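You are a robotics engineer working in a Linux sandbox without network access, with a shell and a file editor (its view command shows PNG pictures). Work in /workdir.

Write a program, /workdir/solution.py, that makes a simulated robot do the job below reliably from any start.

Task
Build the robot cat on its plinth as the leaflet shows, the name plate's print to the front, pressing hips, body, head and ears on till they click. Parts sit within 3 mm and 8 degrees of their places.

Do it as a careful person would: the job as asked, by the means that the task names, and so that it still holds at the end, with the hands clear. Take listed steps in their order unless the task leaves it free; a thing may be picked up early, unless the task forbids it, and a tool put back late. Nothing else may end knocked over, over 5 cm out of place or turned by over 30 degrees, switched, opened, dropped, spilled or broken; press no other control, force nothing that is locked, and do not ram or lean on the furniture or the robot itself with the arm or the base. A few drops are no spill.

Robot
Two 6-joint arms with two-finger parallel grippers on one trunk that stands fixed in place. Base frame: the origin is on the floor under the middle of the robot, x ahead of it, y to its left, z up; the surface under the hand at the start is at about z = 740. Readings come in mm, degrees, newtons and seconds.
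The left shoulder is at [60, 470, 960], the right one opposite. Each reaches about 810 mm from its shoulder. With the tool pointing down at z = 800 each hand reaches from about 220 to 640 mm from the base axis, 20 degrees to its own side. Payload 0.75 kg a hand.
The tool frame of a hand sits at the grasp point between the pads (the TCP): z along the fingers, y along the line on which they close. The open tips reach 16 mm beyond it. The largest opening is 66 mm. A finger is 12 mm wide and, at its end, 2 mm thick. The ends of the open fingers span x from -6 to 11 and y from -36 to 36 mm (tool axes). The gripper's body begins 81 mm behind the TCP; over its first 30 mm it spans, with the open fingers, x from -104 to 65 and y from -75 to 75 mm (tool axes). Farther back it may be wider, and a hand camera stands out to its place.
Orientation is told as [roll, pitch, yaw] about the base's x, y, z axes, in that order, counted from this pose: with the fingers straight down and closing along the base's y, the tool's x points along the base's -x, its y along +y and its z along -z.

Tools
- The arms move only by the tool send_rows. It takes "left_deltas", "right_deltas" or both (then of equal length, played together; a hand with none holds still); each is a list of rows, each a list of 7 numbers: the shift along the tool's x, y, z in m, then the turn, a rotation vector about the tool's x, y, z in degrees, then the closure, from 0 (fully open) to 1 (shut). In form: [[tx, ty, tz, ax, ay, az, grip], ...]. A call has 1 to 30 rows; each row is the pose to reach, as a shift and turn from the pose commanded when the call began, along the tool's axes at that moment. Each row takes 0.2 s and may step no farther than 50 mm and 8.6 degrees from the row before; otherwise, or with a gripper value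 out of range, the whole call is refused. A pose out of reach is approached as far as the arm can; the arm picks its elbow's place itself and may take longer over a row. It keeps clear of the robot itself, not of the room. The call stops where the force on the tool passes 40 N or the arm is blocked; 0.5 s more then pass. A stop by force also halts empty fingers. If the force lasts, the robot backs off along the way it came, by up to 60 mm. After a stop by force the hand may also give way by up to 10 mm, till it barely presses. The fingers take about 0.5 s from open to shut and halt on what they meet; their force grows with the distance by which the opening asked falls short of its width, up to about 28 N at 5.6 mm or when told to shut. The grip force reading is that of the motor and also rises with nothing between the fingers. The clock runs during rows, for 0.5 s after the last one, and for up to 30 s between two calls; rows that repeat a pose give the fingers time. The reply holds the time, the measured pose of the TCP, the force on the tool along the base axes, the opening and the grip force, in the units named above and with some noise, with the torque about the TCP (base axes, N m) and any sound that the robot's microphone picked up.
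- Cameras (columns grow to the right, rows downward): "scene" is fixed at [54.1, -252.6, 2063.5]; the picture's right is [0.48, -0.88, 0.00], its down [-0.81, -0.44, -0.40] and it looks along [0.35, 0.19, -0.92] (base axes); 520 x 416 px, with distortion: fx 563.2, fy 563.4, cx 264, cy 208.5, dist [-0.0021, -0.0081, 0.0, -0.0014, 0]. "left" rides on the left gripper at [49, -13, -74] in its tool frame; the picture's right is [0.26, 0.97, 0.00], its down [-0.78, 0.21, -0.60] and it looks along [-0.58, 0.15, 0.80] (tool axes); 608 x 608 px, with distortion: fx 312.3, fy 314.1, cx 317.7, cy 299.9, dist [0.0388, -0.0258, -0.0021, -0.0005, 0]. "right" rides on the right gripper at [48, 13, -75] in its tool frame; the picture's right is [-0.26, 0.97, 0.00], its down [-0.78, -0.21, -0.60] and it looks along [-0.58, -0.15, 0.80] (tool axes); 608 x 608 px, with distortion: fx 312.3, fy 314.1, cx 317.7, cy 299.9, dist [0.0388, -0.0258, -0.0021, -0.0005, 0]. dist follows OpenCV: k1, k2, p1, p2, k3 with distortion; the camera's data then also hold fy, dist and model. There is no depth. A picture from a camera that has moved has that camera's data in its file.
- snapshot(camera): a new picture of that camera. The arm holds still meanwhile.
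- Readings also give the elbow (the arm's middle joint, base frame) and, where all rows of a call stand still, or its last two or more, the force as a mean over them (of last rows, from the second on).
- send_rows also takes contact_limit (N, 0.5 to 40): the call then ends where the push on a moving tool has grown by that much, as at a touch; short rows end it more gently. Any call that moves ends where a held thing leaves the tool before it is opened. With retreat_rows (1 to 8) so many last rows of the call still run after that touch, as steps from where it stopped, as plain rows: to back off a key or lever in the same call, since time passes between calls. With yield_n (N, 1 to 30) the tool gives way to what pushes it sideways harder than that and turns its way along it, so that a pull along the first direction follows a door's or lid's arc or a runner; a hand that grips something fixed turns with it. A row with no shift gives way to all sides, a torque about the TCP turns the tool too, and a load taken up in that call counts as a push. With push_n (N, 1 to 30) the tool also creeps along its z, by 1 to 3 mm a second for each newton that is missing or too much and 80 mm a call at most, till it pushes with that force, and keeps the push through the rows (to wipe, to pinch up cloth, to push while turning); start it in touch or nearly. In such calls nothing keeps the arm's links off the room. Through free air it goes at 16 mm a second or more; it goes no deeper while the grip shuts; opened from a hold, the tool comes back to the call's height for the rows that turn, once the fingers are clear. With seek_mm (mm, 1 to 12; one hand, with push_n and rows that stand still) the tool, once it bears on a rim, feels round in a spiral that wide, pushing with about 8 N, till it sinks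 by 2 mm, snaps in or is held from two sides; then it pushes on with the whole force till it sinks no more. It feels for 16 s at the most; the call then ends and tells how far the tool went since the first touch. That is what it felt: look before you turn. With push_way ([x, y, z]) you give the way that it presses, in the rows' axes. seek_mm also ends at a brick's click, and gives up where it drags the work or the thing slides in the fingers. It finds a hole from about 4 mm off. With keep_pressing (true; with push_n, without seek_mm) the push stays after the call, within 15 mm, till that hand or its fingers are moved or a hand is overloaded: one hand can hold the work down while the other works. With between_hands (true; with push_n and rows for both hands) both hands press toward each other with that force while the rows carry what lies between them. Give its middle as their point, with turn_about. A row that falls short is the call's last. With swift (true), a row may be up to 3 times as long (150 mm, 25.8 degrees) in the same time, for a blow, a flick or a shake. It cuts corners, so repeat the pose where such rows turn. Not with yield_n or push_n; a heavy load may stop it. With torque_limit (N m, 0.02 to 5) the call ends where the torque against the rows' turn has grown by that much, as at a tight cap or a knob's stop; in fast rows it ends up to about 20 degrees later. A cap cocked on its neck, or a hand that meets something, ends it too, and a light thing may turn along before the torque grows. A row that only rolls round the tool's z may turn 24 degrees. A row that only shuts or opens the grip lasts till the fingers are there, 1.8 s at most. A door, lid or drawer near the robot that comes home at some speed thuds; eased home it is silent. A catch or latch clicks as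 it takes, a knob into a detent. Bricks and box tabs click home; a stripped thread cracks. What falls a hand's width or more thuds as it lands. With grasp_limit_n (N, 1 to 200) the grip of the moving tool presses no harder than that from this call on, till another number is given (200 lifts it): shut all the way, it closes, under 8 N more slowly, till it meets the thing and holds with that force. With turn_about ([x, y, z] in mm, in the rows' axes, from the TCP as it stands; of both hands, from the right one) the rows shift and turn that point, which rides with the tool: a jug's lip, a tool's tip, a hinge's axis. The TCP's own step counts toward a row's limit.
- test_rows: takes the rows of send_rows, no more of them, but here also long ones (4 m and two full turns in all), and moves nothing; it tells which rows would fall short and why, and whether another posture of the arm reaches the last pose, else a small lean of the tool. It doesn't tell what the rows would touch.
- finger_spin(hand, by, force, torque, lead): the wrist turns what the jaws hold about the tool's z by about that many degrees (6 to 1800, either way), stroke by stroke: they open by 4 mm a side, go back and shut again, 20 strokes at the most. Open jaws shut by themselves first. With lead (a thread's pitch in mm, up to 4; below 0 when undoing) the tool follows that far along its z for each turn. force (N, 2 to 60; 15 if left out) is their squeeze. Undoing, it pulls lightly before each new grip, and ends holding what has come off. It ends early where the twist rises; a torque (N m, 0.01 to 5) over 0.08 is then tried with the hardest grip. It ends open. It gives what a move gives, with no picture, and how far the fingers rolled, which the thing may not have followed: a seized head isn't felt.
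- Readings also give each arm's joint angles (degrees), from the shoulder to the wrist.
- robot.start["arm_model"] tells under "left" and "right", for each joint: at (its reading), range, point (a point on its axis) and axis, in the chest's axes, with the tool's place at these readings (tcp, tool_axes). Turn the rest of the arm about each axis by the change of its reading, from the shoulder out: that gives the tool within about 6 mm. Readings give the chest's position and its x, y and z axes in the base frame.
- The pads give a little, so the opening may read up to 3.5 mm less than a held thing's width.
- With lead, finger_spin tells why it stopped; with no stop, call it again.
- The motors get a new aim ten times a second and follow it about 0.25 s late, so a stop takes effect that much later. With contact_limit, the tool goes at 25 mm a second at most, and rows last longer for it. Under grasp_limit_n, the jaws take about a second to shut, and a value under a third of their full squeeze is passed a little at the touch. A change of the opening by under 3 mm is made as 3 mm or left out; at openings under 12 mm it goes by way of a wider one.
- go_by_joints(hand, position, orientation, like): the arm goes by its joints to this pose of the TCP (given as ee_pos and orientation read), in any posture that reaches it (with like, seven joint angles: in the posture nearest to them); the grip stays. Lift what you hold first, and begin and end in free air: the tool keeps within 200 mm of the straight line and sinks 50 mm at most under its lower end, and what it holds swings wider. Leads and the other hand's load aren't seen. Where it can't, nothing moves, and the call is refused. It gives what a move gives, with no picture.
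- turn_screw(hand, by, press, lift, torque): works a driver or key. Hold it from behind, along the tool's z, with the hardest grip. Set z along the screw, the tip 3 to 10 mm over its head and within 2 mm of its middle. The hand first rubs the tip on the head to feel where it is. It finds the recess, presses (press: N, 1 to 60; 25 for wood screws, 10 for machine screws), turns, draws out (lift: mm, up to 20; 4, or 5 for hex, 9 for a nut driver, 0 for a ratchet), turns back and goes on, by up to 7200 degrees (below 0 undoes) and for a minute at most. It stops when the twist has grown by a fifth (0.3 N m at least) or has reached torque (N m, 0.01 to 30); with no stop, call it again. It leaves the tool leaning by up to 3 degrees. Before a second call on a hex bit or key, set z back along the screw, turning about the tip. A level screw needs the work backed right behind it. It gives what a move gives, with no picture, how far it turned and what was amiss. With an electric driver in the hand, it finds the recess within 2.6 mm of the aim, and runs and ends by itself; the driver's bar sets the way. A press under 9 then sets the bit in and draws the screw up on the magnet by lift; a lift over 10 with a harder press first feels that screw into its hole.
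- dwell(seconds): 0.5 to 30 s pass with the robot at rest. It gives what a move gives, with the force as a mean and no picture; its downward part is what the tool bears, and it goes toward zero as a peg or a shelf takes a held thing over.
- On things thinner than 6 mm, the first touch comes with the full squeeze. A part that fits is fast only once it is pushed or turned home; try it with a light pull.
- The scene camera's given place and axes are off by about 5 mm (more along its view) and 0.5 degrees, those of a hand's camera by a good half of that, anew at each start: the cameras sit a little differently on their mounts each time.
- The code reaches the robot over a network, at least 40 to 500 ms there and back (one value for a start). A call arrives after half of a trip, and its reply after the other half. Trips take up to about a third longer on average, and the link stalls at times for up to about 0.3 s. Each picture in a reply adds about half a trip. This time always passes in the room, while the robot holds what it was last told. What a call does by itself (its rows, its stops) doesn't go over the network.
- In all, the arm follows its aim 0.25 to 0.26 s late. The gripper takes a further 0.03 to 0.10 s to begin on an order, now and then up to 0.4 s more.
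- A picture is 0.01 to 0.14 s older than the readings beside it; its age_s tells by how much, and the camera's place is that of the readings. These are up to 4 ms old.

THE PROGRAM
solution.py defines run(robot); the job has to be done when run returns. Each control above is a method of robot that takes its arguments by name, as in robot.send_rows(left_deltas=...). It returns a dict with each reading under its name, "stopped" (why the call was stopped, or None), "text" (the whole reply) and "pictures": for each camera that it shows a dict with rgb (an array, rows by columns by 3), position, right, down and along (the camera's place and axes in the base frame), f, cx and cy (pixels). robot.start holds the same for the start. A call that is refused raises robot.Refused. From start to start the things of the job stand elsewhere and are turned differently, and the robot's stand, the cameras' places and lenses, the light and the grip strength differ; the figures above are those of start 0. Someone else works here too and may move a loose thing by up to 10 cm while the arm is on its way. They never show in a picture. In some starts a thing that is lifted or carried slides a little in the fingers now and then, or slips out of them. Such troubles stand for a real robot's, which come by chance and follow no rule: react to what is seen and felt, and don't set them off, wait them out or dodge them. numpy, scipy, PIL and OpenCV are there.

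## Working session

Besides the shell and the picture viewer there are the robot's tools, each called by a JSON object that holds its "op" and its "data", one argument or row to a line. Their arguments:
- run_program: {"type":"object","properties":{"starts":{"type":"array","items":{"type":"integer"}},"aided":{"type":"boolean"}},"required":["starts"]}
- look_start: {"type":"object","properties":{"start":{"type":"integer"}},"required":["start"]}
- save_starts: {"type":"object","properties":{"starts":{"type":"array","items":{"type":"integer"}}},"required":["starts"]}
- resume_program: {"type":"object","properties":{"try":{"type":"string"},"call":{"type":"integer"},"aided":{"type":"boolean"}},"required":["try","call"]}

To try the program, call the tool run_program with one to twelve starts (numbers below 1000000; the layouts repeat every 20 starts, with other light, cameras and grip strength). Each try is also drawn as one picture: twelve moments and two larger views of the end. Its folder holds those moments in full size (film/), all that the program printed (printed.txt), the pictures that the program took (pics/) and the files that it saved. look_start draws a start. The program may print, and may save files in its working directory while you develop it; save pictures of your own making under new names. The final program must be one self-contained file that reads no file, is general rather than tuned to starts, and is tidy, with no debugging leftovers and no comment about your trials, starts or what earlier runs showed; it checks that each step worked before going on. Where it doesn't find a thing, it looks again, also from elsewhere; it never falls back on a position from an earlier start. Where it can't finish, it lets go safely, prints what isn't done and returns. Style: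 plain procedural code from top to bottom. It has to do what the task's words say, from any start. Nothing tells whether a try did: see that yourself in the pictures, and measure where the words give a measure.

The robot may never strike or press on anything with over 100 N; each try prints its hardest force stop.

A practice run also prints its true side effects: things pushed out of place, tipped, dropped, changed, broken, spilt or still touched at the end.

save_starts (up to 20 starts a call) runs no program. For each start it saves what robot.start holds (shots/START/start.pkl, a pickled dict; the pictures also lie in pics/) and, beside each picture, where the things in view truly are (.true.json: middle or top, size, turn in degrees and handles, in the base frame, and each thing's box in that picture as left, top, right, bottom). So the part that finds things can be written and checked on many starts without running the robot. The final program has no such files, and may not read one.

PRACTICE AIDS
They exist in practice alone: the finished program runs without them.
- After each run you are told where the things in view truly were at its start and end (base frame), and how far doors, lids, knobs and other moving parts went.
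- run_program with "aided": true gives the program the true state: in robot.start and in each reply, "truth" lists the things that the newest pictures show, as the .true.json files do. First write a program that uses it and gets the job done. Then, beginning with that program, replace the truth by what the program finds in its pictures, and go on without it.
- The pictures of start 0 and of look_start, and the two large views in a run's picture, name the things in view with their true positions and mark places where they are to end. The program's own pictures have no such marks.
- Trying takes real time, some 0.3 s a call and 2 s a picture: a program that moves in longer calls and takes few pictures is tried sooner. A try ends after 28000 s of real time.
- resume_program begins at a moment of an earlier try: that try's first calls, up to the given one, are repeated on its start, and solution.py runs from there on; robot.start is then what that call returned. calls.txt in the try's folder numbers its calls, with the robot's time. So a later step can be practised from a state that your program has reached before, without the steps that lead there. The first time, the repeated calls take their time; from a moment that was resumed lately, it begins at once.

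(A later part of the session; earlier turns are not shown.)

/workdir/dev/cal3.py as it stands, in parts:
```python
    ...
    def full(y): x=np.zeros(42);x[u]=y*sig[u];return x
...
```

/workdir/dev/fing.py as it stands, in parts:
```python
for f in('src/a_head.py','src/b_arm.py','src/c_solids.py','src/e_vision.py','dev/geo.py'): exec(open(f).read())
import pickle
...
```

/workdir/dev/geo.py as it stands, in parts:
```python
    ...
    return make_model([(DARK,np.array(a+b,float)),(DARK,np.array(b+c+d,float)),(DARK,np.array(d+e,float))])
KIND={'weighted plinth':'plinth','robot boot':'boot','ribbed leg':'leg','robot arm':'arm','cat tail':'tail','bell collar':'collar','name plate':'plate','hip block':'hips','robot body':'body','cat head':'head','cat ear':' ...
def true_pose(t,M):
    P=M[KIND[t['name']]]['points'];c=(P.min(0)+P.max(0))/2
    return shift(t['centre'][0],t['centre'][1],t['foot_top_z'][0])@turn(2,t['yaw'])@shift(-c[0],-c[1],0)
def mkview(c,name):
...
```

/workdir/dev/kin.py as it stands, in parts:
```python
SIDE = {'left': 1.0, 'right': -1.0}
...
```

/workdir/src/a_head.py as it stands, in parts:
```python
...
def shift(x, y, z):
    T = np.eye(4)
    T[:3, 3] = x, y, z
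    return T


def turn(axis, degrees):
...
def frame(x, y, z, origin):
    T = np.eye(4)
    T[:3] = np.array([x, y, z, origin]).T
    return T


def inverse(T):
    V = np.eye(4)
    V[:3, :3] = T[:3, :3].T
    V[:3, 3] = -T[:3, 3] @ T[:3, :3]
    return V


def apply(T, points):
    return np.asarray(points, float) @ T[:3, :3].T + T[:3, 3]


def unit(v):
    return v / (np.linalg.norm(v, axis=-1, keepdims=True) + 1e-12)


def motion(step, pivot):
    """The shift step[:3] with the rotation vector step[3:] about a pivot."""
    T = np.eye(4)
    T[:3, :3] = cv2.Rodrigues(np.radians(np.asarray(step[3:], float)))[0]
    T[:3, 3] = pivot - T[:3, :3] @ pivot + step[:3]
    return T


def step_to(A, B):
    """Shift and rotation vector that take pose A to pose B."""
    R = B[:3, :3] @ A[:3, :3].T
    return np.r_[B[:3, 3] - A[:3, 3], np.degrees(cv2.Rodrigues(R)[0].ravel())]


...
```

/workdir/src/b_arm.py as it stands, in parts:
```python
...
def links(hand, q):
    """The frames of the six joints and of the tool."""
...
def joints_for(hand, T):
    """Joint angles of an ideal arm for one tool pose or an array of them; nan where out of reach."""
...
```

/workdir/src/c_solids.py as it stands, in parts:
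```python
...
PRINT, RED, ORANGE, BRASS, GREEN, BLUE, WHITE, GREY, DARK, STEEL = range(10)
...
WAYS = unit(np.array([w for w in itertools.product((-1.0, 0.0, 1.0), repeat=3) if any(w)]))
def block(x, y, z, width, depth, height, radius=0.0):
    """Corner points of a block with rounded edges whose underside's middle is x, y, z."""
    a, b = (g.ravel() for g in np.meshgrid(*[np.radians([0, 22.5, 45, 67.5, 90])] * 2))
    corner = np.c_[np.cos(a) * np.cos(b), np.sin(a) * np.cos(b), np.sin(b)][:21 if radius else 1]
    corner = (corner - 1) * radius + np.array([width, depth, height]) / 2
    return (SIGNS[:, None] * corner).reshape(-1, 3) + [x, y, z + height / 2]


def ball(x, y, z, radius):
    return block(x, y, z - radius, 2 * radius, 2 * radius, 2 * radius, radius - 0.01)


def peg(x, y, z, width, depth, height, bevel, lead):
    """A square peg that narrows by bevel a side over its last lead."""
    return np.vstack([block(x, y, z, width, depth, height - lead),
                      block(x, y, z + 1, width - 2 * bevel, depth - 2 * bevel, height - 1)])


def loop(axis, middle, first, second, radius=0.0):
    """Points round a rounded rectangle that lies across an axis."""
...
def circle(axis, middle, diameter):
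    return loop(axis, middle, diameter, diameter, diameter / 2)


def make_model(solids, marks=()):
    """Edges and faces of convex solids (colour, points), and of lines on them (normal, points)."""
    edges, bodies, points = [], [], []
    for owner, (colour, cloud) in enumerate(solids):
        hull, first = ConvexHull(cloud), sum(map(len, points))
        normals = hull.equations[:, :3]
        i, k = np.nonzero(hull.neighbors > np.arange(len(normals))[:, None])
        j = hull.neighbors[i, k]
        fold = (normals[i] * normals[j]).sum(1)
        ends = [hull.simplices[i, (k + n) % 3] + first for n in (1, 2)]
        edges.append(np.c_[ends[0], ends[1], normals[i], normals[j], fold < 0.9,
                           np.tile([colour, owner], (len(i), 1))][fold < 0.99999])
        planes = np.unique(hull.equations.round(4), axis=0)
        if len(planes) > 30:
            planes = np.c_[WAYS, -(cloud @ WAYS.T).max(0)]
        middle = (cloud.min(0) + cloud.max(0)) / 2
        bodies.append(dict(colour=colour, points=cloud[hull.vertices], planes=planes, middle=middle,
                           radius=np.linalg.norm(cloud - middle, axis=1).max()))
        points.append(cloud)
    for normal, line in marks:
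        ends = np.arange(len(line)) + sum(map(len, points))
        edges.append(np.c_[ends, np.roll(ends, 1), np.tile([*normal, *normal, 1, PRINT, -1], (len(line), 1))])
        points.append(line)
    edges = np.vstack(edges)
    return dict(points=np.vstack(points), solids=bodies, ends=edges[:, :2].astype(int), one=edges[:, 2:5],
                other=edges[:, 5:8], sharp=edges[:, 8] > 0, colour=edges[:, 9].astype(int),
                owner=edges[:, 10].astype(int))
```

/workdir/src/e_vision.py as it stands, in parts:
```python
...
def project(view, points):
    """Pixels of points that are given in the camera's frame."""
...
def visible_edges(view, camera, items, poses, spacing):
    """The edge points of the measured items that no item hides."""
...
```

View /workdir/view/a.png

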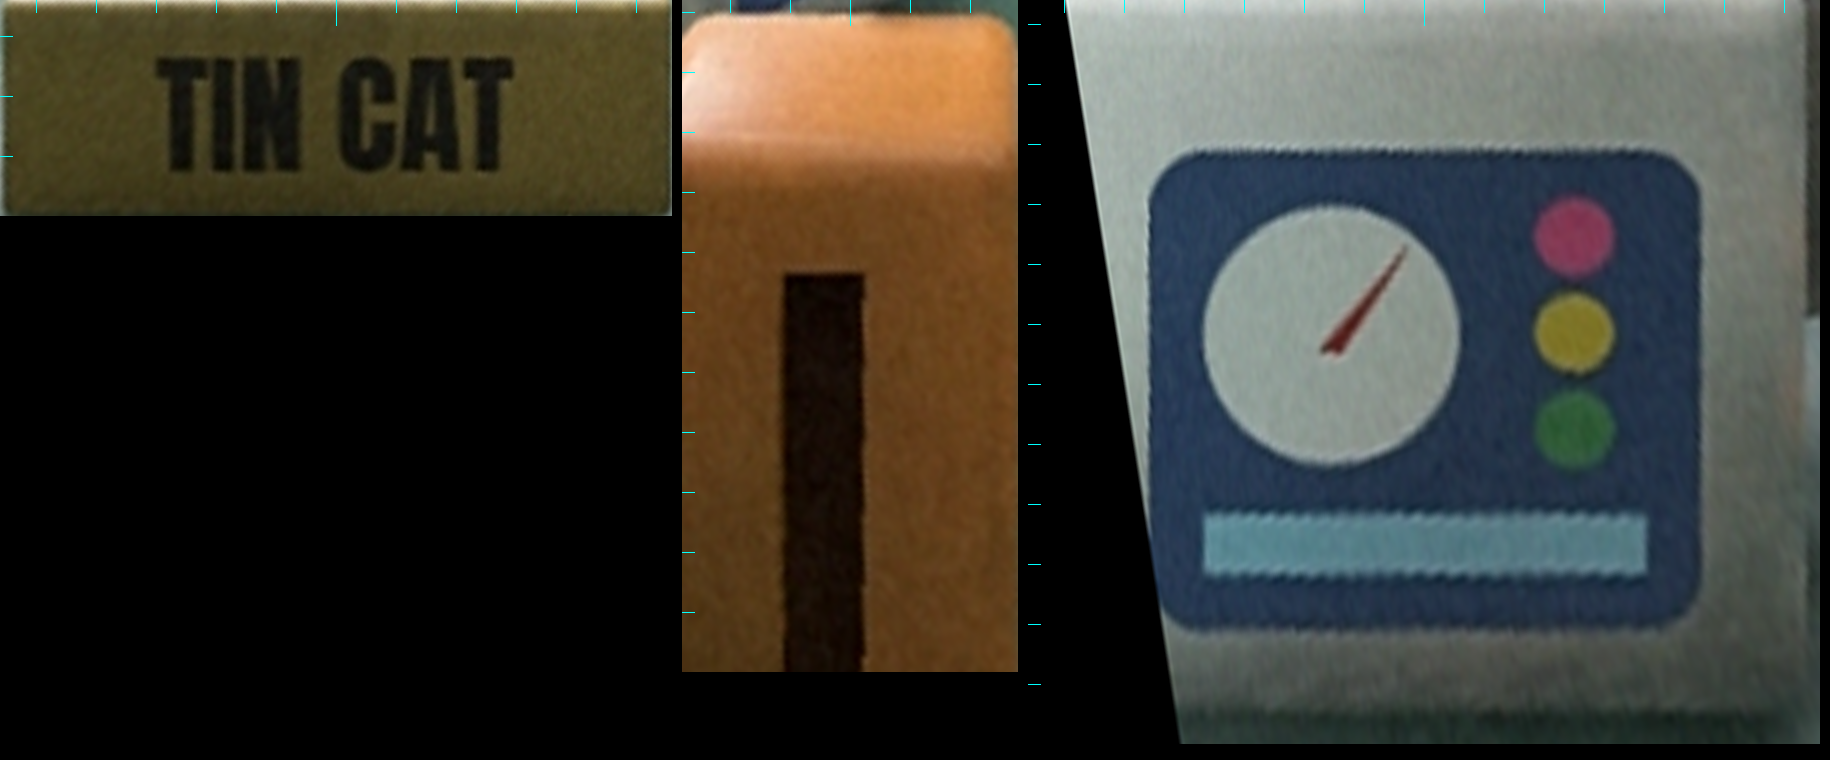

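```bash
cd /workdir && cp -r src dev/src_old && python3 - <<'E'
s=open('src/c_solids.py').read()
s=s[:s.index('def make_model')]
s+='''def box(pose, low, high):
    """An obstacle: the way into its frame, and its half sizes."""
    low, high = np.asarray(low, float), np.asarray(high, float)
    return inverse(pose @ shift(*(low + high) / 2)), (high - low) / 2


def surface_dots(solids, marks, count=300):
    """Evenly spread points of the unprinted surface, with normals as long as the area that each stands for."""
    hulls = [ConvexHull(cloud) for _, cloud in solids]
    corners = np.vstack([hull.points[hull.simplices] for hull in hulls])
    normals = np.vstack([hull.equations[:, :3] for hull in hulls])
    area = np.cumsum(np.linalg.norm(np.cross(corners[:, 1] - corners[:, 0], corners[:, 2] - corners[:, 0]), axis=1)) / 2
    k = np.searchsorted(area, (np.arange(count) + 0.5) / count * area[-1])
    dots = np.einsum("ni,nij->nj", np.random.default_rng(0).dirichlet([1, 1, 1], count), corners[k])
    bare = np.ones(count, bool)
    for _, line in marks:
        bare &= ((dots < line.min(0) - 0.5) | (dots > line.max(0) + 0.5)).any(1)
    return dots[bare], normals[k][bare] * area[-1] / count


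def make_model(solids, marks=()):
    """Edges and faces of convex solids (colour, points), and of lines on them (normal, points)."""
    edges, bodies, points = [], [], []
    for owner, (colour, cloud) in enumerate(solids):
        hull, first = ConvexHull(cloud), sum(map(len, points))
        normals = hull.equations[:, :3]
        i, k = np.nonzero(hull.neighbors > np.arange(len(normals))[:, None])
        j = hull.neighbors[i, k]
        fold = (normals[i] * normals[j]).sum(1)
        ends = [hull.simplices[i, (k + n) % 3] + first for n in (1, 2)]
        edges.append(np.c_[ends[0], ends[1], normals[i], normals[j], fold < 0.9,
                           np.tile([colour, owner], (len(i), 1))][fold < 0.99999])
        planes = np.unique(hull.equations.round(4), axis=0)
        if len(planes) > 30:
            planes = np.c_[WAYS, -(cloud @ WAYS.T).max(0)]
        middle = (cloud.min(0) + cloud.max(0)) / 2
        bodies.append(dict(colour=colour, points=cloud[hull.vertices], planes=planes, middle=middle,
                           radius=np.linalg.norm(cloud - middle, axis=1).max()))
        points.append(cloud)
    for normal, line in marks:
        ends = np.arange(len(line)) + sum(map(len, points))
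        edges.append(np.c_[ends, np.roll(ends, 1), np.tile([*normal, *normal, 1, PRINT, -1], (len(line), 1))])
        points.append(line)
    edges, paint = np.vstack(edges), solids[0][0]
    dots, facing = surface_dots([solid for solid in solids if solid[0] == paint], marks)
    return dict(points=np.vstack(points), solids=bodies, ends=edges[:, :2].astype(int), one=edges[:, 2:5],
                other=edges[:, 5:8], sharp=edges[:, 8] > 0, colour=edges[:, 9].astype(int),
                owner=edges[:, 10].astype(int), paint=paint, dots=dots, facing=facing, middle=dots.mean(0))


def rests(model):
    """The ways in which a model can lie on the table, upright first, with its middle over the origin."""
    hull, found = ConvexHull(model["points"]), []
    corners = hull.points[hull.simplices]
    areas = np.linalg.norm(np.cross(corners[:, 1] - corners[:, 0], corners[:, 2] - corners[:, 0]), axis=1) / 2
    for down in [-UP] + [hull.equations[k, :3] for k in np.argsort(-areas) if areas[k] > 70]:
        depth = (model["points"] - model["middle"]) @ down
        foot = model["middle"] + down * depth.max()
        steady = (hull.equations[:, :3] @ foot + hull.equations[:, 3]).max() < 0.3
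        if not found or steady and all(T[2, :3] @ down > -0.985 for T in found):
            x = np.eye(3)[np.argmin(np.abs(down))]
            x = unit(x - down * (x @ down))
            found.append(shift(0, 0, TABLE) @ inverse(frame(x, np.cross(x, down), -down, foot)))
    return found


'''
open('src/c_solids.py','w').write(s)
E
cat > src/d_parts.py <<'E'
# ---------------------------------------------------------------- the kit and the gripper

FRONT = (0, -1, 0)
MODELS = {
    "plinth": make_model(
        [(DARK, block(0, 0, 2, 150, 128, 20, 3)), (DARK, block(0, 0, 0, 120, 100, 2)),
         (DARK, block(0, -49, 22, 40, 6, 8))] + [(STEEL, peg(x, 8, 22, 8, 8, 61, 1.3, 2.4)) for x in (-22, 22)]),
    "head": make_model(
        [(ORANGE, block(0, 0, 0, 76, 52, 54, 7.3))] + [(ORANGE, peg(x, 0, 54, 8, 8, 9, 1.5, 2.3)) for x in (-20, 20)],
        [(FRONT, loop(1, [0, -26, 25.7], 60.2, 38.2, 11.4))]
        + [(FRONT, circle(1, [x, -26, 30], 10.3)) for x in (-13.8, 13.8)]),
    "hips": make_model(
        [(BLUE, block(0, 0, 0, 78, 44, 22, 4.1)), (BLUE, peg(0, 0, 22, 24, 12, 14, 2, 3)),
         (BLUE, block(0, 34, 0, 22, 36, 7, 2)), (BLUE, peg(0, 40, 7, 8, 8, 14, 1.5, 2.4)),
         (STEEL, np.vstack([circle(1, [0, y, 11], 11.5) for y in (-22, -23.5)]))]),
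    "boot": make_model(
        [(RED, block(0, 0, 0, 36, 52, 22, 5.2))] + [(WHITE, ball(x, -23.5, 10, 4)) for x in (-9, 0, 9)],
        [(UP, loop(2, [0, 10, 22], 8.6, 8.6))]),
    "collar": make_model(
        [(GREEN, block(0, 0, 0, 44, 40, 10, 3)), (STEEL, ball(0, -23.5, 5, 4.8))],
        [(UP, loop(2, [0, 0, 10], 12.6, 12.6))]),
    "plate": make_model(
        [(BRASS, block(0, 0, 0, 56, 16, 17.8))],
        [(FRONT, loop(1, [-8.6, -8, 8.4], 11.3, 9.3)), (FRONT, loop(1, [7.1, -8, 8.4], 13.8, 9.3))]),
    "arm": make_model(
        [(ORANGE, block(0, 0, 0, 22, 28, 56, 3)),
         (STEEL, np.vstack([circle(0, [x, 0, 43.7], 16) for x in (11, 11.9)]))],
        [((-1, 0, 0), loop(0, [-11, 0, 23.9], 5.6, 47.8))]),
    "tail": make_model(
        [(ORANGE, block(0, 0, 0, 22, 22, 20, 3.1)),
         (ORANGE, np.vstack([circle(2, [0, -2.6, z], 11) for z in (19, 40.8)])),
         (ORANGE, np.vstack([circle(2, [0, 0, 0], 1) * [11, 12.8, 1] + end for end in ([0, -2.6, 40.8], [0, 13.4, 67.2])])),
         (WHITE, ball(0, 13.4, 67.2, 7))]),
    "ear": make_model(
        [(ORANGE, np.vstack([block(0, 0, 0, 26, 18, 10.2), block(0, 0, 1, 3.1, 18, 33)]))],
        [(FRONT, np.array([[x, -9, z] for x, z in ((-9, 3.2), (9, 3.2), (9, 10), (0, 27.6), (-9, 10))]))]),
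    "body": make_model(
        [(WHITE, block(0, 0, 0, 66, 48, 62, 4.1)), (WHITE, peg(0, 0, 62, 12, 12, 24, 2, 3))]
        + [(WHITE, peg(x, 0, 16, 4, 12, 34, 1, 3)) for x in (-39, 39)],
        [(FRONT, loop(1, [0, -24, 29.7], 46, 40, 5)), (FRONT, circle(1, [-7.8, -24, 34.2], 21.5)),
         (FRONT, loop(1, [0, -24, 16.7], 37, 5))]),
    "leg": make_model(
        [(GREY, np.vstack([circle(2, [0, 0, z], 25) for z in (0, 26)]))],
        [(UP, circle(2, [0, 0, 26], 12)), (-UP, circle(2, [0, 0, 0], 12))]),
}
RESTS = {kind: rests(model) for kind, model in MODELS.items()}

# The leaflet's steps: each part with its seat in the plinth's frame.
STEPS = [("plate", shift(0, -49, 22)), ("boot", shift(-22, -2, 22)), ("boot", shift(22, -2, 22)),
         ("leg", shift(-22, 8, 44)), ("leg", shift(22, 8, 44)), ("hips", shift(0, 8, 70)), ("tail", shift(0, 48, 77)),
         ("body", shift(0, 8, 92)), ("arm", shift(-44.4, 8, 94) @ turn(2, 180)), ("arm", shift(44.4, 8, 94)),
         ("collar", shift(0, 8, 154)), ("head", shift(0, 8, 164)), ("ear", shift(-20, 8, 218)), ("ear", shift(20, 8, 218))]
# How far above its seat a part first meets what it goes onto, and which parts click.
DEPTH = dict(plate=9, boot=61, leg=39, hips=13, tail=14, body=14, arm=48, collar=24, head=14, ear=9)
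CLICKS = ("hips", "body", "head", "ear")

# Where a part can be pinched: the point, the axis along which the fingers close, the width there, and a cost.
HOLDS = {
    "plinth": [((0, 8, 45), 0, 52, 0), ((-22, 8, 45), 1, 8, 2), ((22, 8, 45), 1, 8, 2)],
    "plate": [((0, 0, 10), 1, 16, 0), ((0, 0, 10), 0, 56, 3), ((0, 0, 9), 2, 18, 1)],
    "boot": [((0, 0, 12), 1, 52, 0), ((0, 6, 12), 0, 36, 0), ((0, -8, 11), 2, 22, 0)],
    "leg": [((0, 0, 14), 1, 25, 0), ((0, 0, 14), 0, 25, 0)],
    "hips": [((0, 0, 30), 1, 12, 0), ((0, 0, 30), 0, 24, 0), ((0, 0, 17), 1, 44, 0.5)],
    "tail": [((0, 0, 11), 0, 22, 0), ((0, 0, 11), 1, 22, 0), ((0, -2.6, 31), 0, 11, 2), ((0, -2.6, 31), 1, 11, 2)],
    "body": [((0, 0, 48), 1, 48, 0), ((0, 0, 34), 1, 48, 0.3), ((0, 0, 72), 0, 12, 1), ((0, 0, 72), 1, 12, 1)],
    "arm": [((2, 0, 32), 1, 28, 0), ((2, 0, 44), 1, 28, 0.5), ((0, 0, 30), 0, 22, 1)],
    "collar": [((0, 0, 8), 0, 44, 0), ((-14, 0, 8), 1, 40, 2), ((14, 0, 8), 1, 40, 2)],
    "head": [((0, 0, 36), 1, 52, 0), ((0, 0, 62), 0, 48, 3)],
    "ear": [((0, 0, 13), 1, 18, 0), ((0, 0, 9), 0, 26, 2)],
}

# One finger's cross sections from its tip on: z, the span in x, and the span outward from the gap.
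FINGER = np.array([[16, -1.72, 8.24, 0, 1.8], [-30, -17.69, 17.55, 4.28, 21.56], [-50, -23, 28, 6, 25],
                   [-62, -23, 22, 7, 27], [-81, -23, 22, 7, 27]])
PAD = np.array([3.0, 0.0, 10.5])
WIDEST = 66.0
# Rail, hand camera, camera housing and wrist, as boxes in the tool's frame.
HOUSING = [((-28, -75, -111), (28, 75, -81)), ((20, -28, -105), (66, 28, -64)), ((-104, -25, -135), (-20, 25, -81)),
           ((-40, -40, -235), (40, 40, -111))]


def finger_points(sections, side, gap):
    return np.array([[x, side * (y + gap / 2), z] for z, *spans in sections for x in spans[:2] for y in spans[2:]])


def box_points(low, high, spacing):
    """A grid of points on the faces of a box."""
    lines = [np.linspace(a, b, int(np.ceil((b - a) / spacing)) + 1) for a, b in zip(low, high)]
    points = np.array(list(itertools.product(*lines)))
    return points[((points == low) | (points == high)).any(1)]


def gripper_probes():
    """Points of the shut gripper, the way each goes as it opens, and the room that each needs around it."""
    heights = np.array([16, 10, 3, -5, -15, -27, -40, -52, -68])
    sections = np.array([np.interp(-heights, -FINGER[:, 0], column) for column in FINGER.T]).T
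    rows = [[x, side * y, z, side / 2, (16 - z) / 30] for side in (-1, 1) for z, x0, x1, y0, y1 in sections
            for x in np.linspace(x0, x1, 2 + int((x1 - x0) / 13)) for y in (y0, y1)]
    rows += [[*point, 0, 4] for low, high in HOUSING for point in box_points(low, high, 30)]
    rows = np.array(rows)
    return rows[:, :3], rows[:, 3:4] * [0, 1, 0], rows[:, 4]


PROBES, PROBE_WAYS, PROBE_ROOM = gripper_probes()


E
cat > src/f_robot.py <<'E'
# ---------------------------------------------------------------- driving the soft joints

JOINT_LOW = np.array([-60.0, -80.0, 24.0, -165.0, 10.0, -165.0])
JOINT_HIGH = np.array([110.0, 65.0, 160.0, 165.0, 120.0, 165.0])
STIFFNESS = np.array([1.5, 3.0, 3.0, 1.5, 1.5, 0.5])
# Link, mass in kg and centre of the arm's heavy pieces.
MASSES = [(1, 0.8, (20, 0, 200)), (2, 0.75, (0, 0, 180)), (4, 0.12, (0, 0, 45)), (6, 0.62, (-15, 0, -100))]
# By how much each joint misses its command: through friction, for each N m of weight, and always.
# These are first guesses with their spreads; every free move improves them.
LAG = np.array([[0.14, 0, 0], [1.2, 0.17, 0], [0.4, 0.12, 0], [0.17, 0.5, 0], [0.24, 0.15, 0], [0.25, 0.3, 0]])
LAG_SPREAD = np.array([[0.06, 0, 0.03], [0.2, 0.06, 0.3], [0.12, 0.06, 0.3], [0.06, 0.3, 0.1], [0.08, 0.2, 0.15],
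                       [0.08, 0.2, 0.05]])


def tool_reading(reply, hand):
    roll, pitch, yaw = reply[hand + "_orientation"]
    return shift(*reply[hand + "_ee_pos"]) @ turn(2, yaw) @ turn(1, pitch) @ turn(0, roll) @ turn(1, 180)


def camera_reading(picture):
    T = frame(picture["right"], picture["down"], picture["along"], picture["position"])
    u, _, v = np.linalg.svd(T[:3, :3])
    T[:3, :3] = u @ v
    return T


def new_arm(start, hand):
    """An arm's state. Its errors are those of its six joints, of its base and of its camera's mount."""
    tool = tool_reading(start, hand)
    q = joints_for(hand, tool)
    return dict(hand=hand, q=q, command=q, known=False, grip=0.0, gap=start[hand + "_finger_gap"], part=None, hold=None,
                errors=np.zeros(18), mount=inverse(tool) @ camera_reading(start["pictures"][hand]),
                lag=LAG.copy(), lag_doubt=np.array([np.diag(spread ** 2) for spread in LAG_SPREAD]))


def base_of(arm):
    return motion(arm["errors"][6:12], SHOULDER[arm["hand"]])


def tool_at(arm, q):
    return base_of(arm) @ links(arm["hand"], q + arm["errors"][:6])[-1]


def tool_of(arm):
    return tool_at(arm, arm["q"])


def eye_of(arm):
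    return motion(arm["errors"][12:], arm["mount"][:3, 3]) @ arm["mount"]


def joints_to(arm, T):
    """The joint readings at which the tool truly has these poses."""
    return joints_for(arm["hand"], inverse(base_of(arm)) @ T) - arm["errors"][:6]


def in_range(q):
    return ((q > JOINT_LOW) & (q < JOINT_HIGH)).all(-1)


def torques(hand, q, loads):
    """Joint torques in N m from loads (link, point in its frame, force)."""
    frames, s = np.array(links(hand, q)), -SIDE[hand]
    axes = frames[np.arange(6), :3, [2, 1, 1, 2, 1, 2]] * np.array([s, 1, 1, s, 1, s])[:, None]
    return sum((np.cross(apply(frames[link], point) - frames[:6, :3, 3], force) * axes).sum(1) * (np.arange(6) <= link)
               for link, point, force in loads) / 1000


def lag_terms(arm, q, way):
    weight = torques(arm["hand"], q, [(link, centre, -9.81 * mass * UP) for link, mass, centre in MASSES])
    return np.c_[-way, weight, np.ones(6)]


def command_for(arm, q, way, push=(0, 0, 0)):
    """The command that brings joints moving this way to q, with the finger pads pushing so."""
    give = torques(arm["hand"], q, [(6, PAD, np.array(push, float))]) / STIFFNESS
    return q - (lag_terms(arm, q, way) * arm["lag"]).sum(1) + give


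def learn_lag(arm, way):
    """Improves the lag of the joints that have just moved freely."""
    for j, terms in enumerate(lag_terms(arm, arm["q"], way)):
        if abs(way[j]) == 1:
            doubt = arm["lag_doubt"][j]
            gain = doubt @ terms / (terms @ doubt @ terms + 0.14 ** 2)
            arm["lag"][j] += gain * np.clip(arm["q"][j] - arm["command"][j] - terms @ arm["lag"][j], -0.6, 0.6)
            doubt += np.diag(LAG_SPREAD[j] ** 2) / 300 - np.outer(gain, terms @ doubt)


def take_reply(job, reply):
    for hand, arm in job["arms"].items():
        q = joints_for(hand, tool_reading(reply, hand))
        arm["q"] = q if np.isfinite(q).all() else np.array(reply[hand + "_joint angles"])[[0, 1, 3, 4, 5, 6]]
        arm["gap"] = reply[hand + "_finger_gap"]
        if arm["part"]:
            arm["part"]["pose"] = tool_of(arm) @ arm["hold"]
    job["clicked"] |= "click" in reply["text"]


def fix_command(job, arm):
    """Rows count from the commanded pose, which is unknown at first and after a stop: sets it outright."""
    command = command_for(arm, arm["q"], np.zeros(6))
    T = links(arm["hand"], command)[-1] @ turn(1, 180)
    angles = np.degrees([np.arctan2(T[2, 1], T[2, 2]), -np.arcsin(T[2, 0]), np.arctan2(T[1, 0], T[0, 0])])
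    take_reply(job, job["robot"].go_by_joints(hand=arm["hand"], position=T[:3, 3].tolist(), orientation=angles.tolist(),
                                              like=np.insert(arm["q"], 2, 0.0).tolist()))
    arm.update(command=command, known=True)


def send(job, arm, commands):
    """Plays joint commands, one a row unless they lie too far apart."""
    hand, rows = arm["hand"], []
    for a, b in zip([arm["command"]] + commands, commands):
        step = step_to(links(hand, a)[-1], links(hand, b)[-1])
        count = 1 + int(max(np.linalg.norm(step[:3]) / 46, np.linalg.norm(step[3:]) / 7.5))
        rows += list(np.linspace(a, b, count + 1)[1:])
    for first in range(0, len(rows), 22):
        back = inverse(links(hand, arm["command"])[-1])
        steps = [step_to(np.eye(4), back @ links(hand, q)[-1]) for q in rows[first:first + 22]]
        deltas = [np.r_[step[:3] / 1000, step[3:], arm["grip"]].tolist() for step in steps]
        reply = job["robot"].send_rows(**{hand + "_deltas": deltas})
        arm["command"] = rows[first + len(steps) - 1]
        take_reply(job, reply)
        if reply["stopped"] or "out of reach" in reply["text"]:
            arm.update(command=command_for(arm, arm["q"], np.zeros(6)), known=False)
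            raise RuntimeError(f"the {hand} arm was stopped: {reply['stopped'] or 'out of reach'}")


def follow(job, arm, path, push=None):
    """Takes the joints along a path, leading each by its friction. A push grows along it; without one the way is free."""
    last, way, commands = arm["q"], np.zeros(6), []
    for share, q in zip(np.linspace(0, 1, len(path) + 1)[1:], path):
        if not np.isfinite(q).all():
            raise RuntimeError(f"the {arm['hand']} arm cannot reach that far")
        new_way = np.clip(way + (q - last) / 0.2, -1, 1)
        if abs(new_way[1] - way[1]) > 0.8:
            commands.append(command_for(arm, last, new_way))
        commands.append(command_for(arm, q, new_way, np.zeros(3) if push is None else share * push))
        last, way = q, new_way
    far = np.abs(path[-1] - arm["q"]) > 0.5
    send(job, arm, commands)
    if push is None:
        learn_lag(arm, way * far)


def straight(arm, start, end, pace):
    """The joint path of a straight move, at so many mm a row."""
    step = step_to(start, end)
    count = 1 + int(max(np.linalg.norm(step[:3]), 5 * np.linalg.norm(step[3:])) / pace)
    return [joints_to(arm, motion(step * share, start[:3, 3]) @ start) for share in np.linspace(0, 1, count + 1)[1:]]


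def move(job, arm, goal, pace=12.0, push=None):
    follow(job, arm, straight(arm, tool_of(arm), goal, pace), push)


def settle(job, arm, goal, within):
    """Moves to a pose in free air, and corrects till the readings are that near to it."""
    for _ in range(5):
        miss = step_to(tool_of(arm), goal)
        if np.linalg.norm(miss * [1, 1, 0.5, 0.7, 0.7, 0.7]) < within:
            break
        move(job, arm, goal)


def set_gap(job, arm, gap):
    """Opens or shuts the fingers, with the arm at ease."""
    arm["grip"] = float(np.clip(1 - gap / WIDEST, 0, 1))
    send(job, arm, [command_for(arm, arm["q"], np.zeros(6))] * 3)


E
cat > src/g_paths.py <<'E'
# ---------------------------------------------------------------- keeping clear of things

# The table, the robot's own stand, and the far edge of the work area, where the leaflet leans.
ROOM = [box(np.eye(4), (0, -1500, 0), (1500, 1500, TABLE)), box(np.eye(4), (-300, -700, 700), (215, 700, 835)),
        box(shift(755, 0, TABLE) @ turn(1, 23), (0, -170, 0), (300, 430, 330))]


def boxes_of(model, pose):
    return [box(pose, solid["points"].min(0), solid["points"].max(0)) for solid in model["solids"]]


def arm_boxes(arm):
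    frames = [base_of(arm) @ T for T in links(arm["hand"], arm["q"] + arm["errors"][:6])]
    return ([box(frames[1], (-40, -50, -40), (95, 50, 335)), box(frames[2], (-40, -50, -30), (40, 50, 320)),
             box(frames[6], (-25, -60, -81), (28, 60, 16))] + [box(frames[6], *ends) for ends in HOUSING])


def obstacles(job, without=()):
    parts = [part for part in job["parts"] if part["pose"] is not None and not any(part is other for other in without)]
    return ROOM + [b for part in parts for b in boxes_of(part["model"], part["pose"])]


def room_at(points, needs, boxes):
    """For each set of points, how far it stays from the boxes, up to 40 mm."""
    room = np.full(len(points), 40.0)
    middles = points.mean(1)
    reach = np.linalg.norm(points - middles[:, None], axis=2).max(1) + np.max(needs)
    for into, half in boxes:
        near = np.linalg.norm(np.maximum(np.abs(apply(into, middles)) - half, 0), axis=1) < reach + room
        if near.any():
            x, y, z = np.abs(into[:3, :3] @ points[near].reshape(-1, 3).T + into[:3, 3:]) - half[:, None]
            apart = np.sqrt(sum(np.maximum(d, 0) ** 2 for d in (x, y, z))) + np.minimum(np.maximum(np.maximum(x, y), z), 0)
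            room[near] = np.minimum(room[near], (apart.reshape(near.sum(), -1) - needs).min(1))
    return room


def placed(poses, points):
    """Points (one set, or one for each pose) as they lie at each of these poses."""
    return points @ poses[:, :3, :3].transpose(0, 2, 1) + poses[:, None, :3, 3]


def room_along(arm, path, boxes):
    """How far the forearm, the gripper and what it holds stay from the boxes along a path."""
    points, needs = PROBES + PROBE_WAYS * arm["gap"], PROBE_ROOM
    if arm["part"]:
        load = apply(arm["hold"], arm["part"]["model"]["dots"][::3])
        points, needs = np.vstack([points, load]), np.r_[needs, np.zeros(len(load))]
    frames = base_of(arm) @ np.array([links(arm["hand"], q + arm["errors"][:6]) for q in path])
    forearm = np.outer(np.arange(0, 300, 30), UP)
    return np.minimum(room_at(placed(frames[:, 6], points), needs, boxes), room_at(placed(frames[:, 2], forearm), 50, boxes))


def raised(arm, T, up, inward=0.0):
    """The joints for a pose lifted so far, and drawn toward the shoulder at least as far as the reach demands."""
    wrist = apply(T, [0, 0, -HAND_LENGTH]) + UP * up - apply(base_of(arm), SHOULDER[arm["hand"]])
    out = np.hypot(*wrist[:2])
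    inward = max(inward, out - np.sqrt(max(590.0 ** 2 - wrist[2] ** 2, 0)))
    return joints_to(arm, shift(*(-wrist[:2] / out * inward), up) @ T)


def swing(arm, a, b):
    """The joint path from one posture to another, in rows at full pace."""
    marks = [tool_at(arm, q) for q in np.linspace(a, b, 5)]
    steps = np.array([step_to(u, v) for u, v in zip(marks, marks[1:])])
    rows = 4 * max(np.linalg.norm(steps[:, :3], axis=1).max() / 36, np.linalg.norm(steps[:, 3:], axis=1).max() / 7)
    return list(np.linspace(a, b, int(rows) + 2)[1:])


def travel(job, arm, goal, margin=22.0):
    """Goes to a pose by the lowest way that keeps clear of everything."""
    if not arm["known"]:
        fix_command(job, arm)
    boxes = obstacles(job, [arm["part"]]) + arm_boxes(job["arms"][OTHER[arm["hand"]]])
    start, end = tool_of(arm), joints_to(arm, goal)
    if not in_range(end):
        raise RuntimeError(f"the {arm['hand']} arm cannot reach that far")
    detours = []
    for q, T in ((arm["q"], start), (end, goal)):
        least = min(margin, room_along(arm, [q], boxes)[0] - 3)
        vias = [(up + inward, raised(arm, T, up, inward)) for up in (25, 60, 110, 170, 240) for inward in (0, 80, 160)]
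        detours.append([(0, q, least)] + [(cost, via, margin) for cost, via in vias if in_range(via)
                                          and room_along(arm, np.linspace(q, via, 2 + cost // 25), boxes).min() >= least])
    for first, second in sorted(itertools.product(*detours), key=lambda pair: pair[0][0] + pair[1][0]):
        between = np.linspace(first[1], second[1], 2 * len(swing(arm, first[1], second[1])) + 1)
        grown = 3.0 * np.arange(len(between))
        if (room_along(arm, between, boxes) >= np.minimum(margin, np.minimum(first[2] + grown, second[2] + grown[::-1]))).all():
            stops = [arm["q"]] + [via[1] for via in (first, second) if via[0]] + [end]
            path = [q for a, b in zip(stops, stops[1:]) for q in swing(arm, a, b)]
            before = path[-2] if len(path) > 1 else arm["q"]
            return follow(job, arm, path[:-1] + [0.3 * before + 0.7 * end, end])
    raise RuntimeError(f"the {arm['hand']} arm finds no free way")


def pointing(position, azimuth, tilt, roll=0.0):
    """The tool pose whose fingers lean from straight down toward an azimuth."""
    return shift(*position) @ turn(2, azimuth) @ turn(1, 180 - tilt) @ turn(2, roll)


def park(job, arm):
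    """Takes an arm out of the other's way and out of the scene camera's view of the work."""
    side = SIDE[arm["hand"]]
    goal = pointing((170, side * 220, 1020), -side * 66, 0)
    if np.linalg.norm(step_to(tool_of(arm), goal)) > 25:
        travel(job, arm, goal)


E
```

```text
(no output)
```

```bash
cd /workdir && cat > dev/lib.py <<'E'
import glob,pickle,json,time,sys,os
for f in sorted(glob.glob('/workdir/src/*.py')): exec(compile(open(f).read(),f,'exec'))
np.set_printoptions(precision=2,suppress=True,linewidth=200)
KIND={'weighted plinth':'plinth','robot boot':'boot','ribbed leg':'leg','robot arm':'arm','cat tail':'tail','bell collar':'collar','name plate':'plate','hip block':'hips','robot body':'body','cat head':'head','cat ear':'ear'}
CY=dict(hips=15,tail=3.5,collar=-4)
def true_pose(t):
    return shift(t['centre'][0],t['centre'][1],t['foot_top_z'][0])@turn(2,t['yaw'])@shift(0,-CY.get(KIND[t['name']],0),0)
def true_parts(s):
    T=json.load(open(glob.glob(f'/workdir/shots/{s%20}/pics/*scene*.true.json')[0]))['things']
    return sorted([dict(kind=KIND[t['name']],model=MODELS[KIND[t['name']]],pose=true_pose(t),seat=None) for t in T if t['name'] in KIND],key=lambda p:list(MODELS).index(p['kind']))
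def overlay(view,camera,items,poses,zoom=None,size=600,pad=15,step=2.5):
    e=visible_edges(view,camera,items,poses,step)
    px=project(view,apply(inverse(camera),e['points']))
    H,W=view['image'].shape[:2]
    lo,span=np.zeros(2),max(H,W)
    if zoom is not None and np.isin(e['item'],zoom).any():
        q=px[np.isin(e['item'],zoom)];span=(q.max(0)-q.min(0)).max()+2*pad;lo=(q.max(0)+q.min(0))/2-span/2
    s=size/span
    src=np.clip(view['image'],0,255).astype(np.uint8)[:,:,::-1].copy();src[~view['clear'],0]=np.minimum(src[~view['clear'],0].astype(int)+50,255)
    im=cv2.warpAffine(src,np.array([[s,0,-lo[0]*s],[0,s,-lo[1]*s]]),(size,size),flags=cv2.INTER_CUBIC)
    for p,c in zip((px-lo)*s,e['colour']): cv2.circle(im,(int(p[0]*8),int(p[1]*8)),8 if s>1.5 else 3,(255,255,0) if c else (255,0,255),-1,cv2.LINE_AA,3)
    return im if view['name']=='scene' else im[::-1,::-1].copy()
def sheet(ims,fn='/workdir/view/a.png',n=5):
    ims=list(ims)+[ims[0]*0]*(-len(ims)%n)
    cv2.imwrite(fn,np.vstack([np.hstack(ims[i:i+n]) for i in range(0,len(ims),n)]))
def start_of(s): return pickle.load(open(f'/workdir/shots/{s}/start.pkl','rb'))
E
cat > dev/t.py <<'E'
exec(open('/workdir/dev/lib.py').read())
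print({k:len(v) for k,v in RESTS.items()},len(PROBES),[len(true_parts(s)) for s in range(20)])
C=np.array([start_of(s)['pictures']['scene']['position'] for s in range(20)]);print(C.T.round())
d=start_of(0);print(d.keys());print(d['text'][:300])
for k in RESTS: print(k,[tuple(T[2,:3].round(2).tolist()) for T in RESTS[k]])
E
time python3 dev/t.py
```

```text
{'plinth': 10, 'head': 10, 'hips': 10, 'boot': 7, 'collar': 3, 'plate': 6, 'arm': 6, 'tail': 9, 'ear': 5, 'body': 15, 'leg': 1} 312 [15, 15, 15, 15, 15, 15, 15, 15, 15, 15, 15, 15, 15, 15, 15, 15, 15, 15, 15, 15]
[[  54.  283.  145.  185.  242.  326.  319.  259.  388.  212.  151.  206.  264.  142.  320.   87.  233.  125.  132.  164.]
 [-253.  -96.  329.  755.  156. -162. -239.  222.  710.  123.  201. -372.   74.  683. -283.  -17. -150.   14.  663.   50.]
 [2064. 1836. 2259. 1920. 1848. 1760. 1799. 1831. 1512. 1849. 2155. 2073. 1820. 1399. 1723. 2197. 1838. 2142. 1949. 2115.]]
dict_keys(['stopped', 'text', 'time_s', 'left_ee_pos', 'left_orientation', 'left_contact_force', 'left_torque', 'left_finger_gap', 'left_grasp_force', 'left_joint angles', 'left_elbow', 'right_ee_pos', 'right_orientation', 'right_contact_force', 'right_torque', 'right_finger_gap', 'right_grasp_force', 'right_joint angles', 'right_elbow', 'chest position', 'chest axes', 'pictures', 'arm_model'])
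time_s: 0.0
left_ee_pos: [268.6, 109.7, 1075.3]
left_orientation: [0.7, 0.4, -0.1]
left_contact_force: [0.3, 0.9, -0.7]
left_torque: [-0.07, 0.0, 0.0]
left_finger_gap: 66.0
left_grasp_force: 0.0
left_joint angles: [59.9, 12.1, 0.0, 71.3, 0.1, 97.3, 59.8]
left_elbow: [120.9, 365.0, 1240.9]
right_ee_p
plinth [(0.0, 0.0, 1.0), (0.0, 0.67, -0.74), (0.0, -0.76, -0.65), (-0.78, 0.0, -0.62), (0.78, 0.0, -0.62), (0.0, -1.0, 0.0), (0.0, 1.0, 0.0), (-1.0, 0.0, 0.0), (1.0, 0.0, 0.0), (0.0, 0.98, -0.2)]
head [(0.0, 0.0, 1.0), (0.0, 1.0, 0.0), (0.0, -1.0, 0.0), (-1.0, 0.0, 0.0), (1.0, 0.0, 0.0), (0.0, -0.45, -0.89), (0.0, 0.45, -0.89), (0.64, 0.0, -0.77), (-0.64, 0.0, -0.77), (0.0, -0.56, 0.83)]
hips [(0.0, 0.0, 1.0), (0.0, 0.67, -0.74), (0.48, 0.0, -0.88), (-0.48, 0.0, -0.88), (0.0, -0.36, -0.93), (-0.75, -0.67, 0.0), (0.75, -0.67, 0.0), (-1.0, 0.0, 0.0), (1.0, 0.0, 0.0), (-0.05, 1.0, 0.0)]
boot [(0.0, 0.0, 1.0), (0.0, 0.0, -1.0), (-1.0, 0.0, 0.0), (1.0, 0.0, 0.0), (0.0, -1.0, 0.0), (0.0, 0.98, -0.21), (0.0, 0.96, 0.29)]
collar [(0.0, 0.0, 1.0), (0.0, 0.0, -1.0), (0.0, -1.0, 0.0)]
plate [(0.0, 0.0, 1.0), (0.0, 1.0, 0.0), (0.0, -1.0, 0.0), (0.0, 0.0, -1.0), (1.0, 0.0, 0.0), (-1.0, 0.0, 0.0)]
arm [(0.0, 0.0, 1.0), (1.0, 0.0, 0.0), (0.0, 1.0, 0.0), (0.0, -1.0, 0.0), (-1.0, 0.0, 0.03), (0.0, 0.0, -1.0)]
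tail [(0.0, 0.0, 1.0), (0.0, -0.99, 0.15), (1.0, 0.0, -0.08), (-1.0, 0.0, -0.08), (0.0, 1.0, -0.08), (-0.79, 0.54, -0.28), (0.79, 0.54, -0.28), (0.55, -0.83, 0.06), (-0.55, -0.83, 0.06)]
ear [(0.0, 0.0, 1.0), (0.0, -1.0, 0.0), (0.0, 1.0, 0.0), (0.9, 0.0, -0.43), (-0.9, 0.0, -0.43)]
body [(0.0, 0.0, 1.0), (0.0, -1.0, 0.0), (0.0, 1.0, 0.0), (-0.67, 0.0, -0.74), (0.67, 0.0, -0.74), (0.88, -0.47, 0.0), (0.88, 0.47, 0.0), (-0.88, 0.47, 0.0), (-0.88, -0.47, 0.0), (0.85, 0.0, 0.53), (-0.85, 0.0, 0.53), (0.8, 0.0, -0.6), (-0.8, 0.0, -0.6), (1.0, 0.0, 0.0), (-1.0, 0.0, 0.0)]
leg [(0.0, 0.0, 1.0)]
real	0m0.588s
user	0m0.655s
sys	0m0.053s
```

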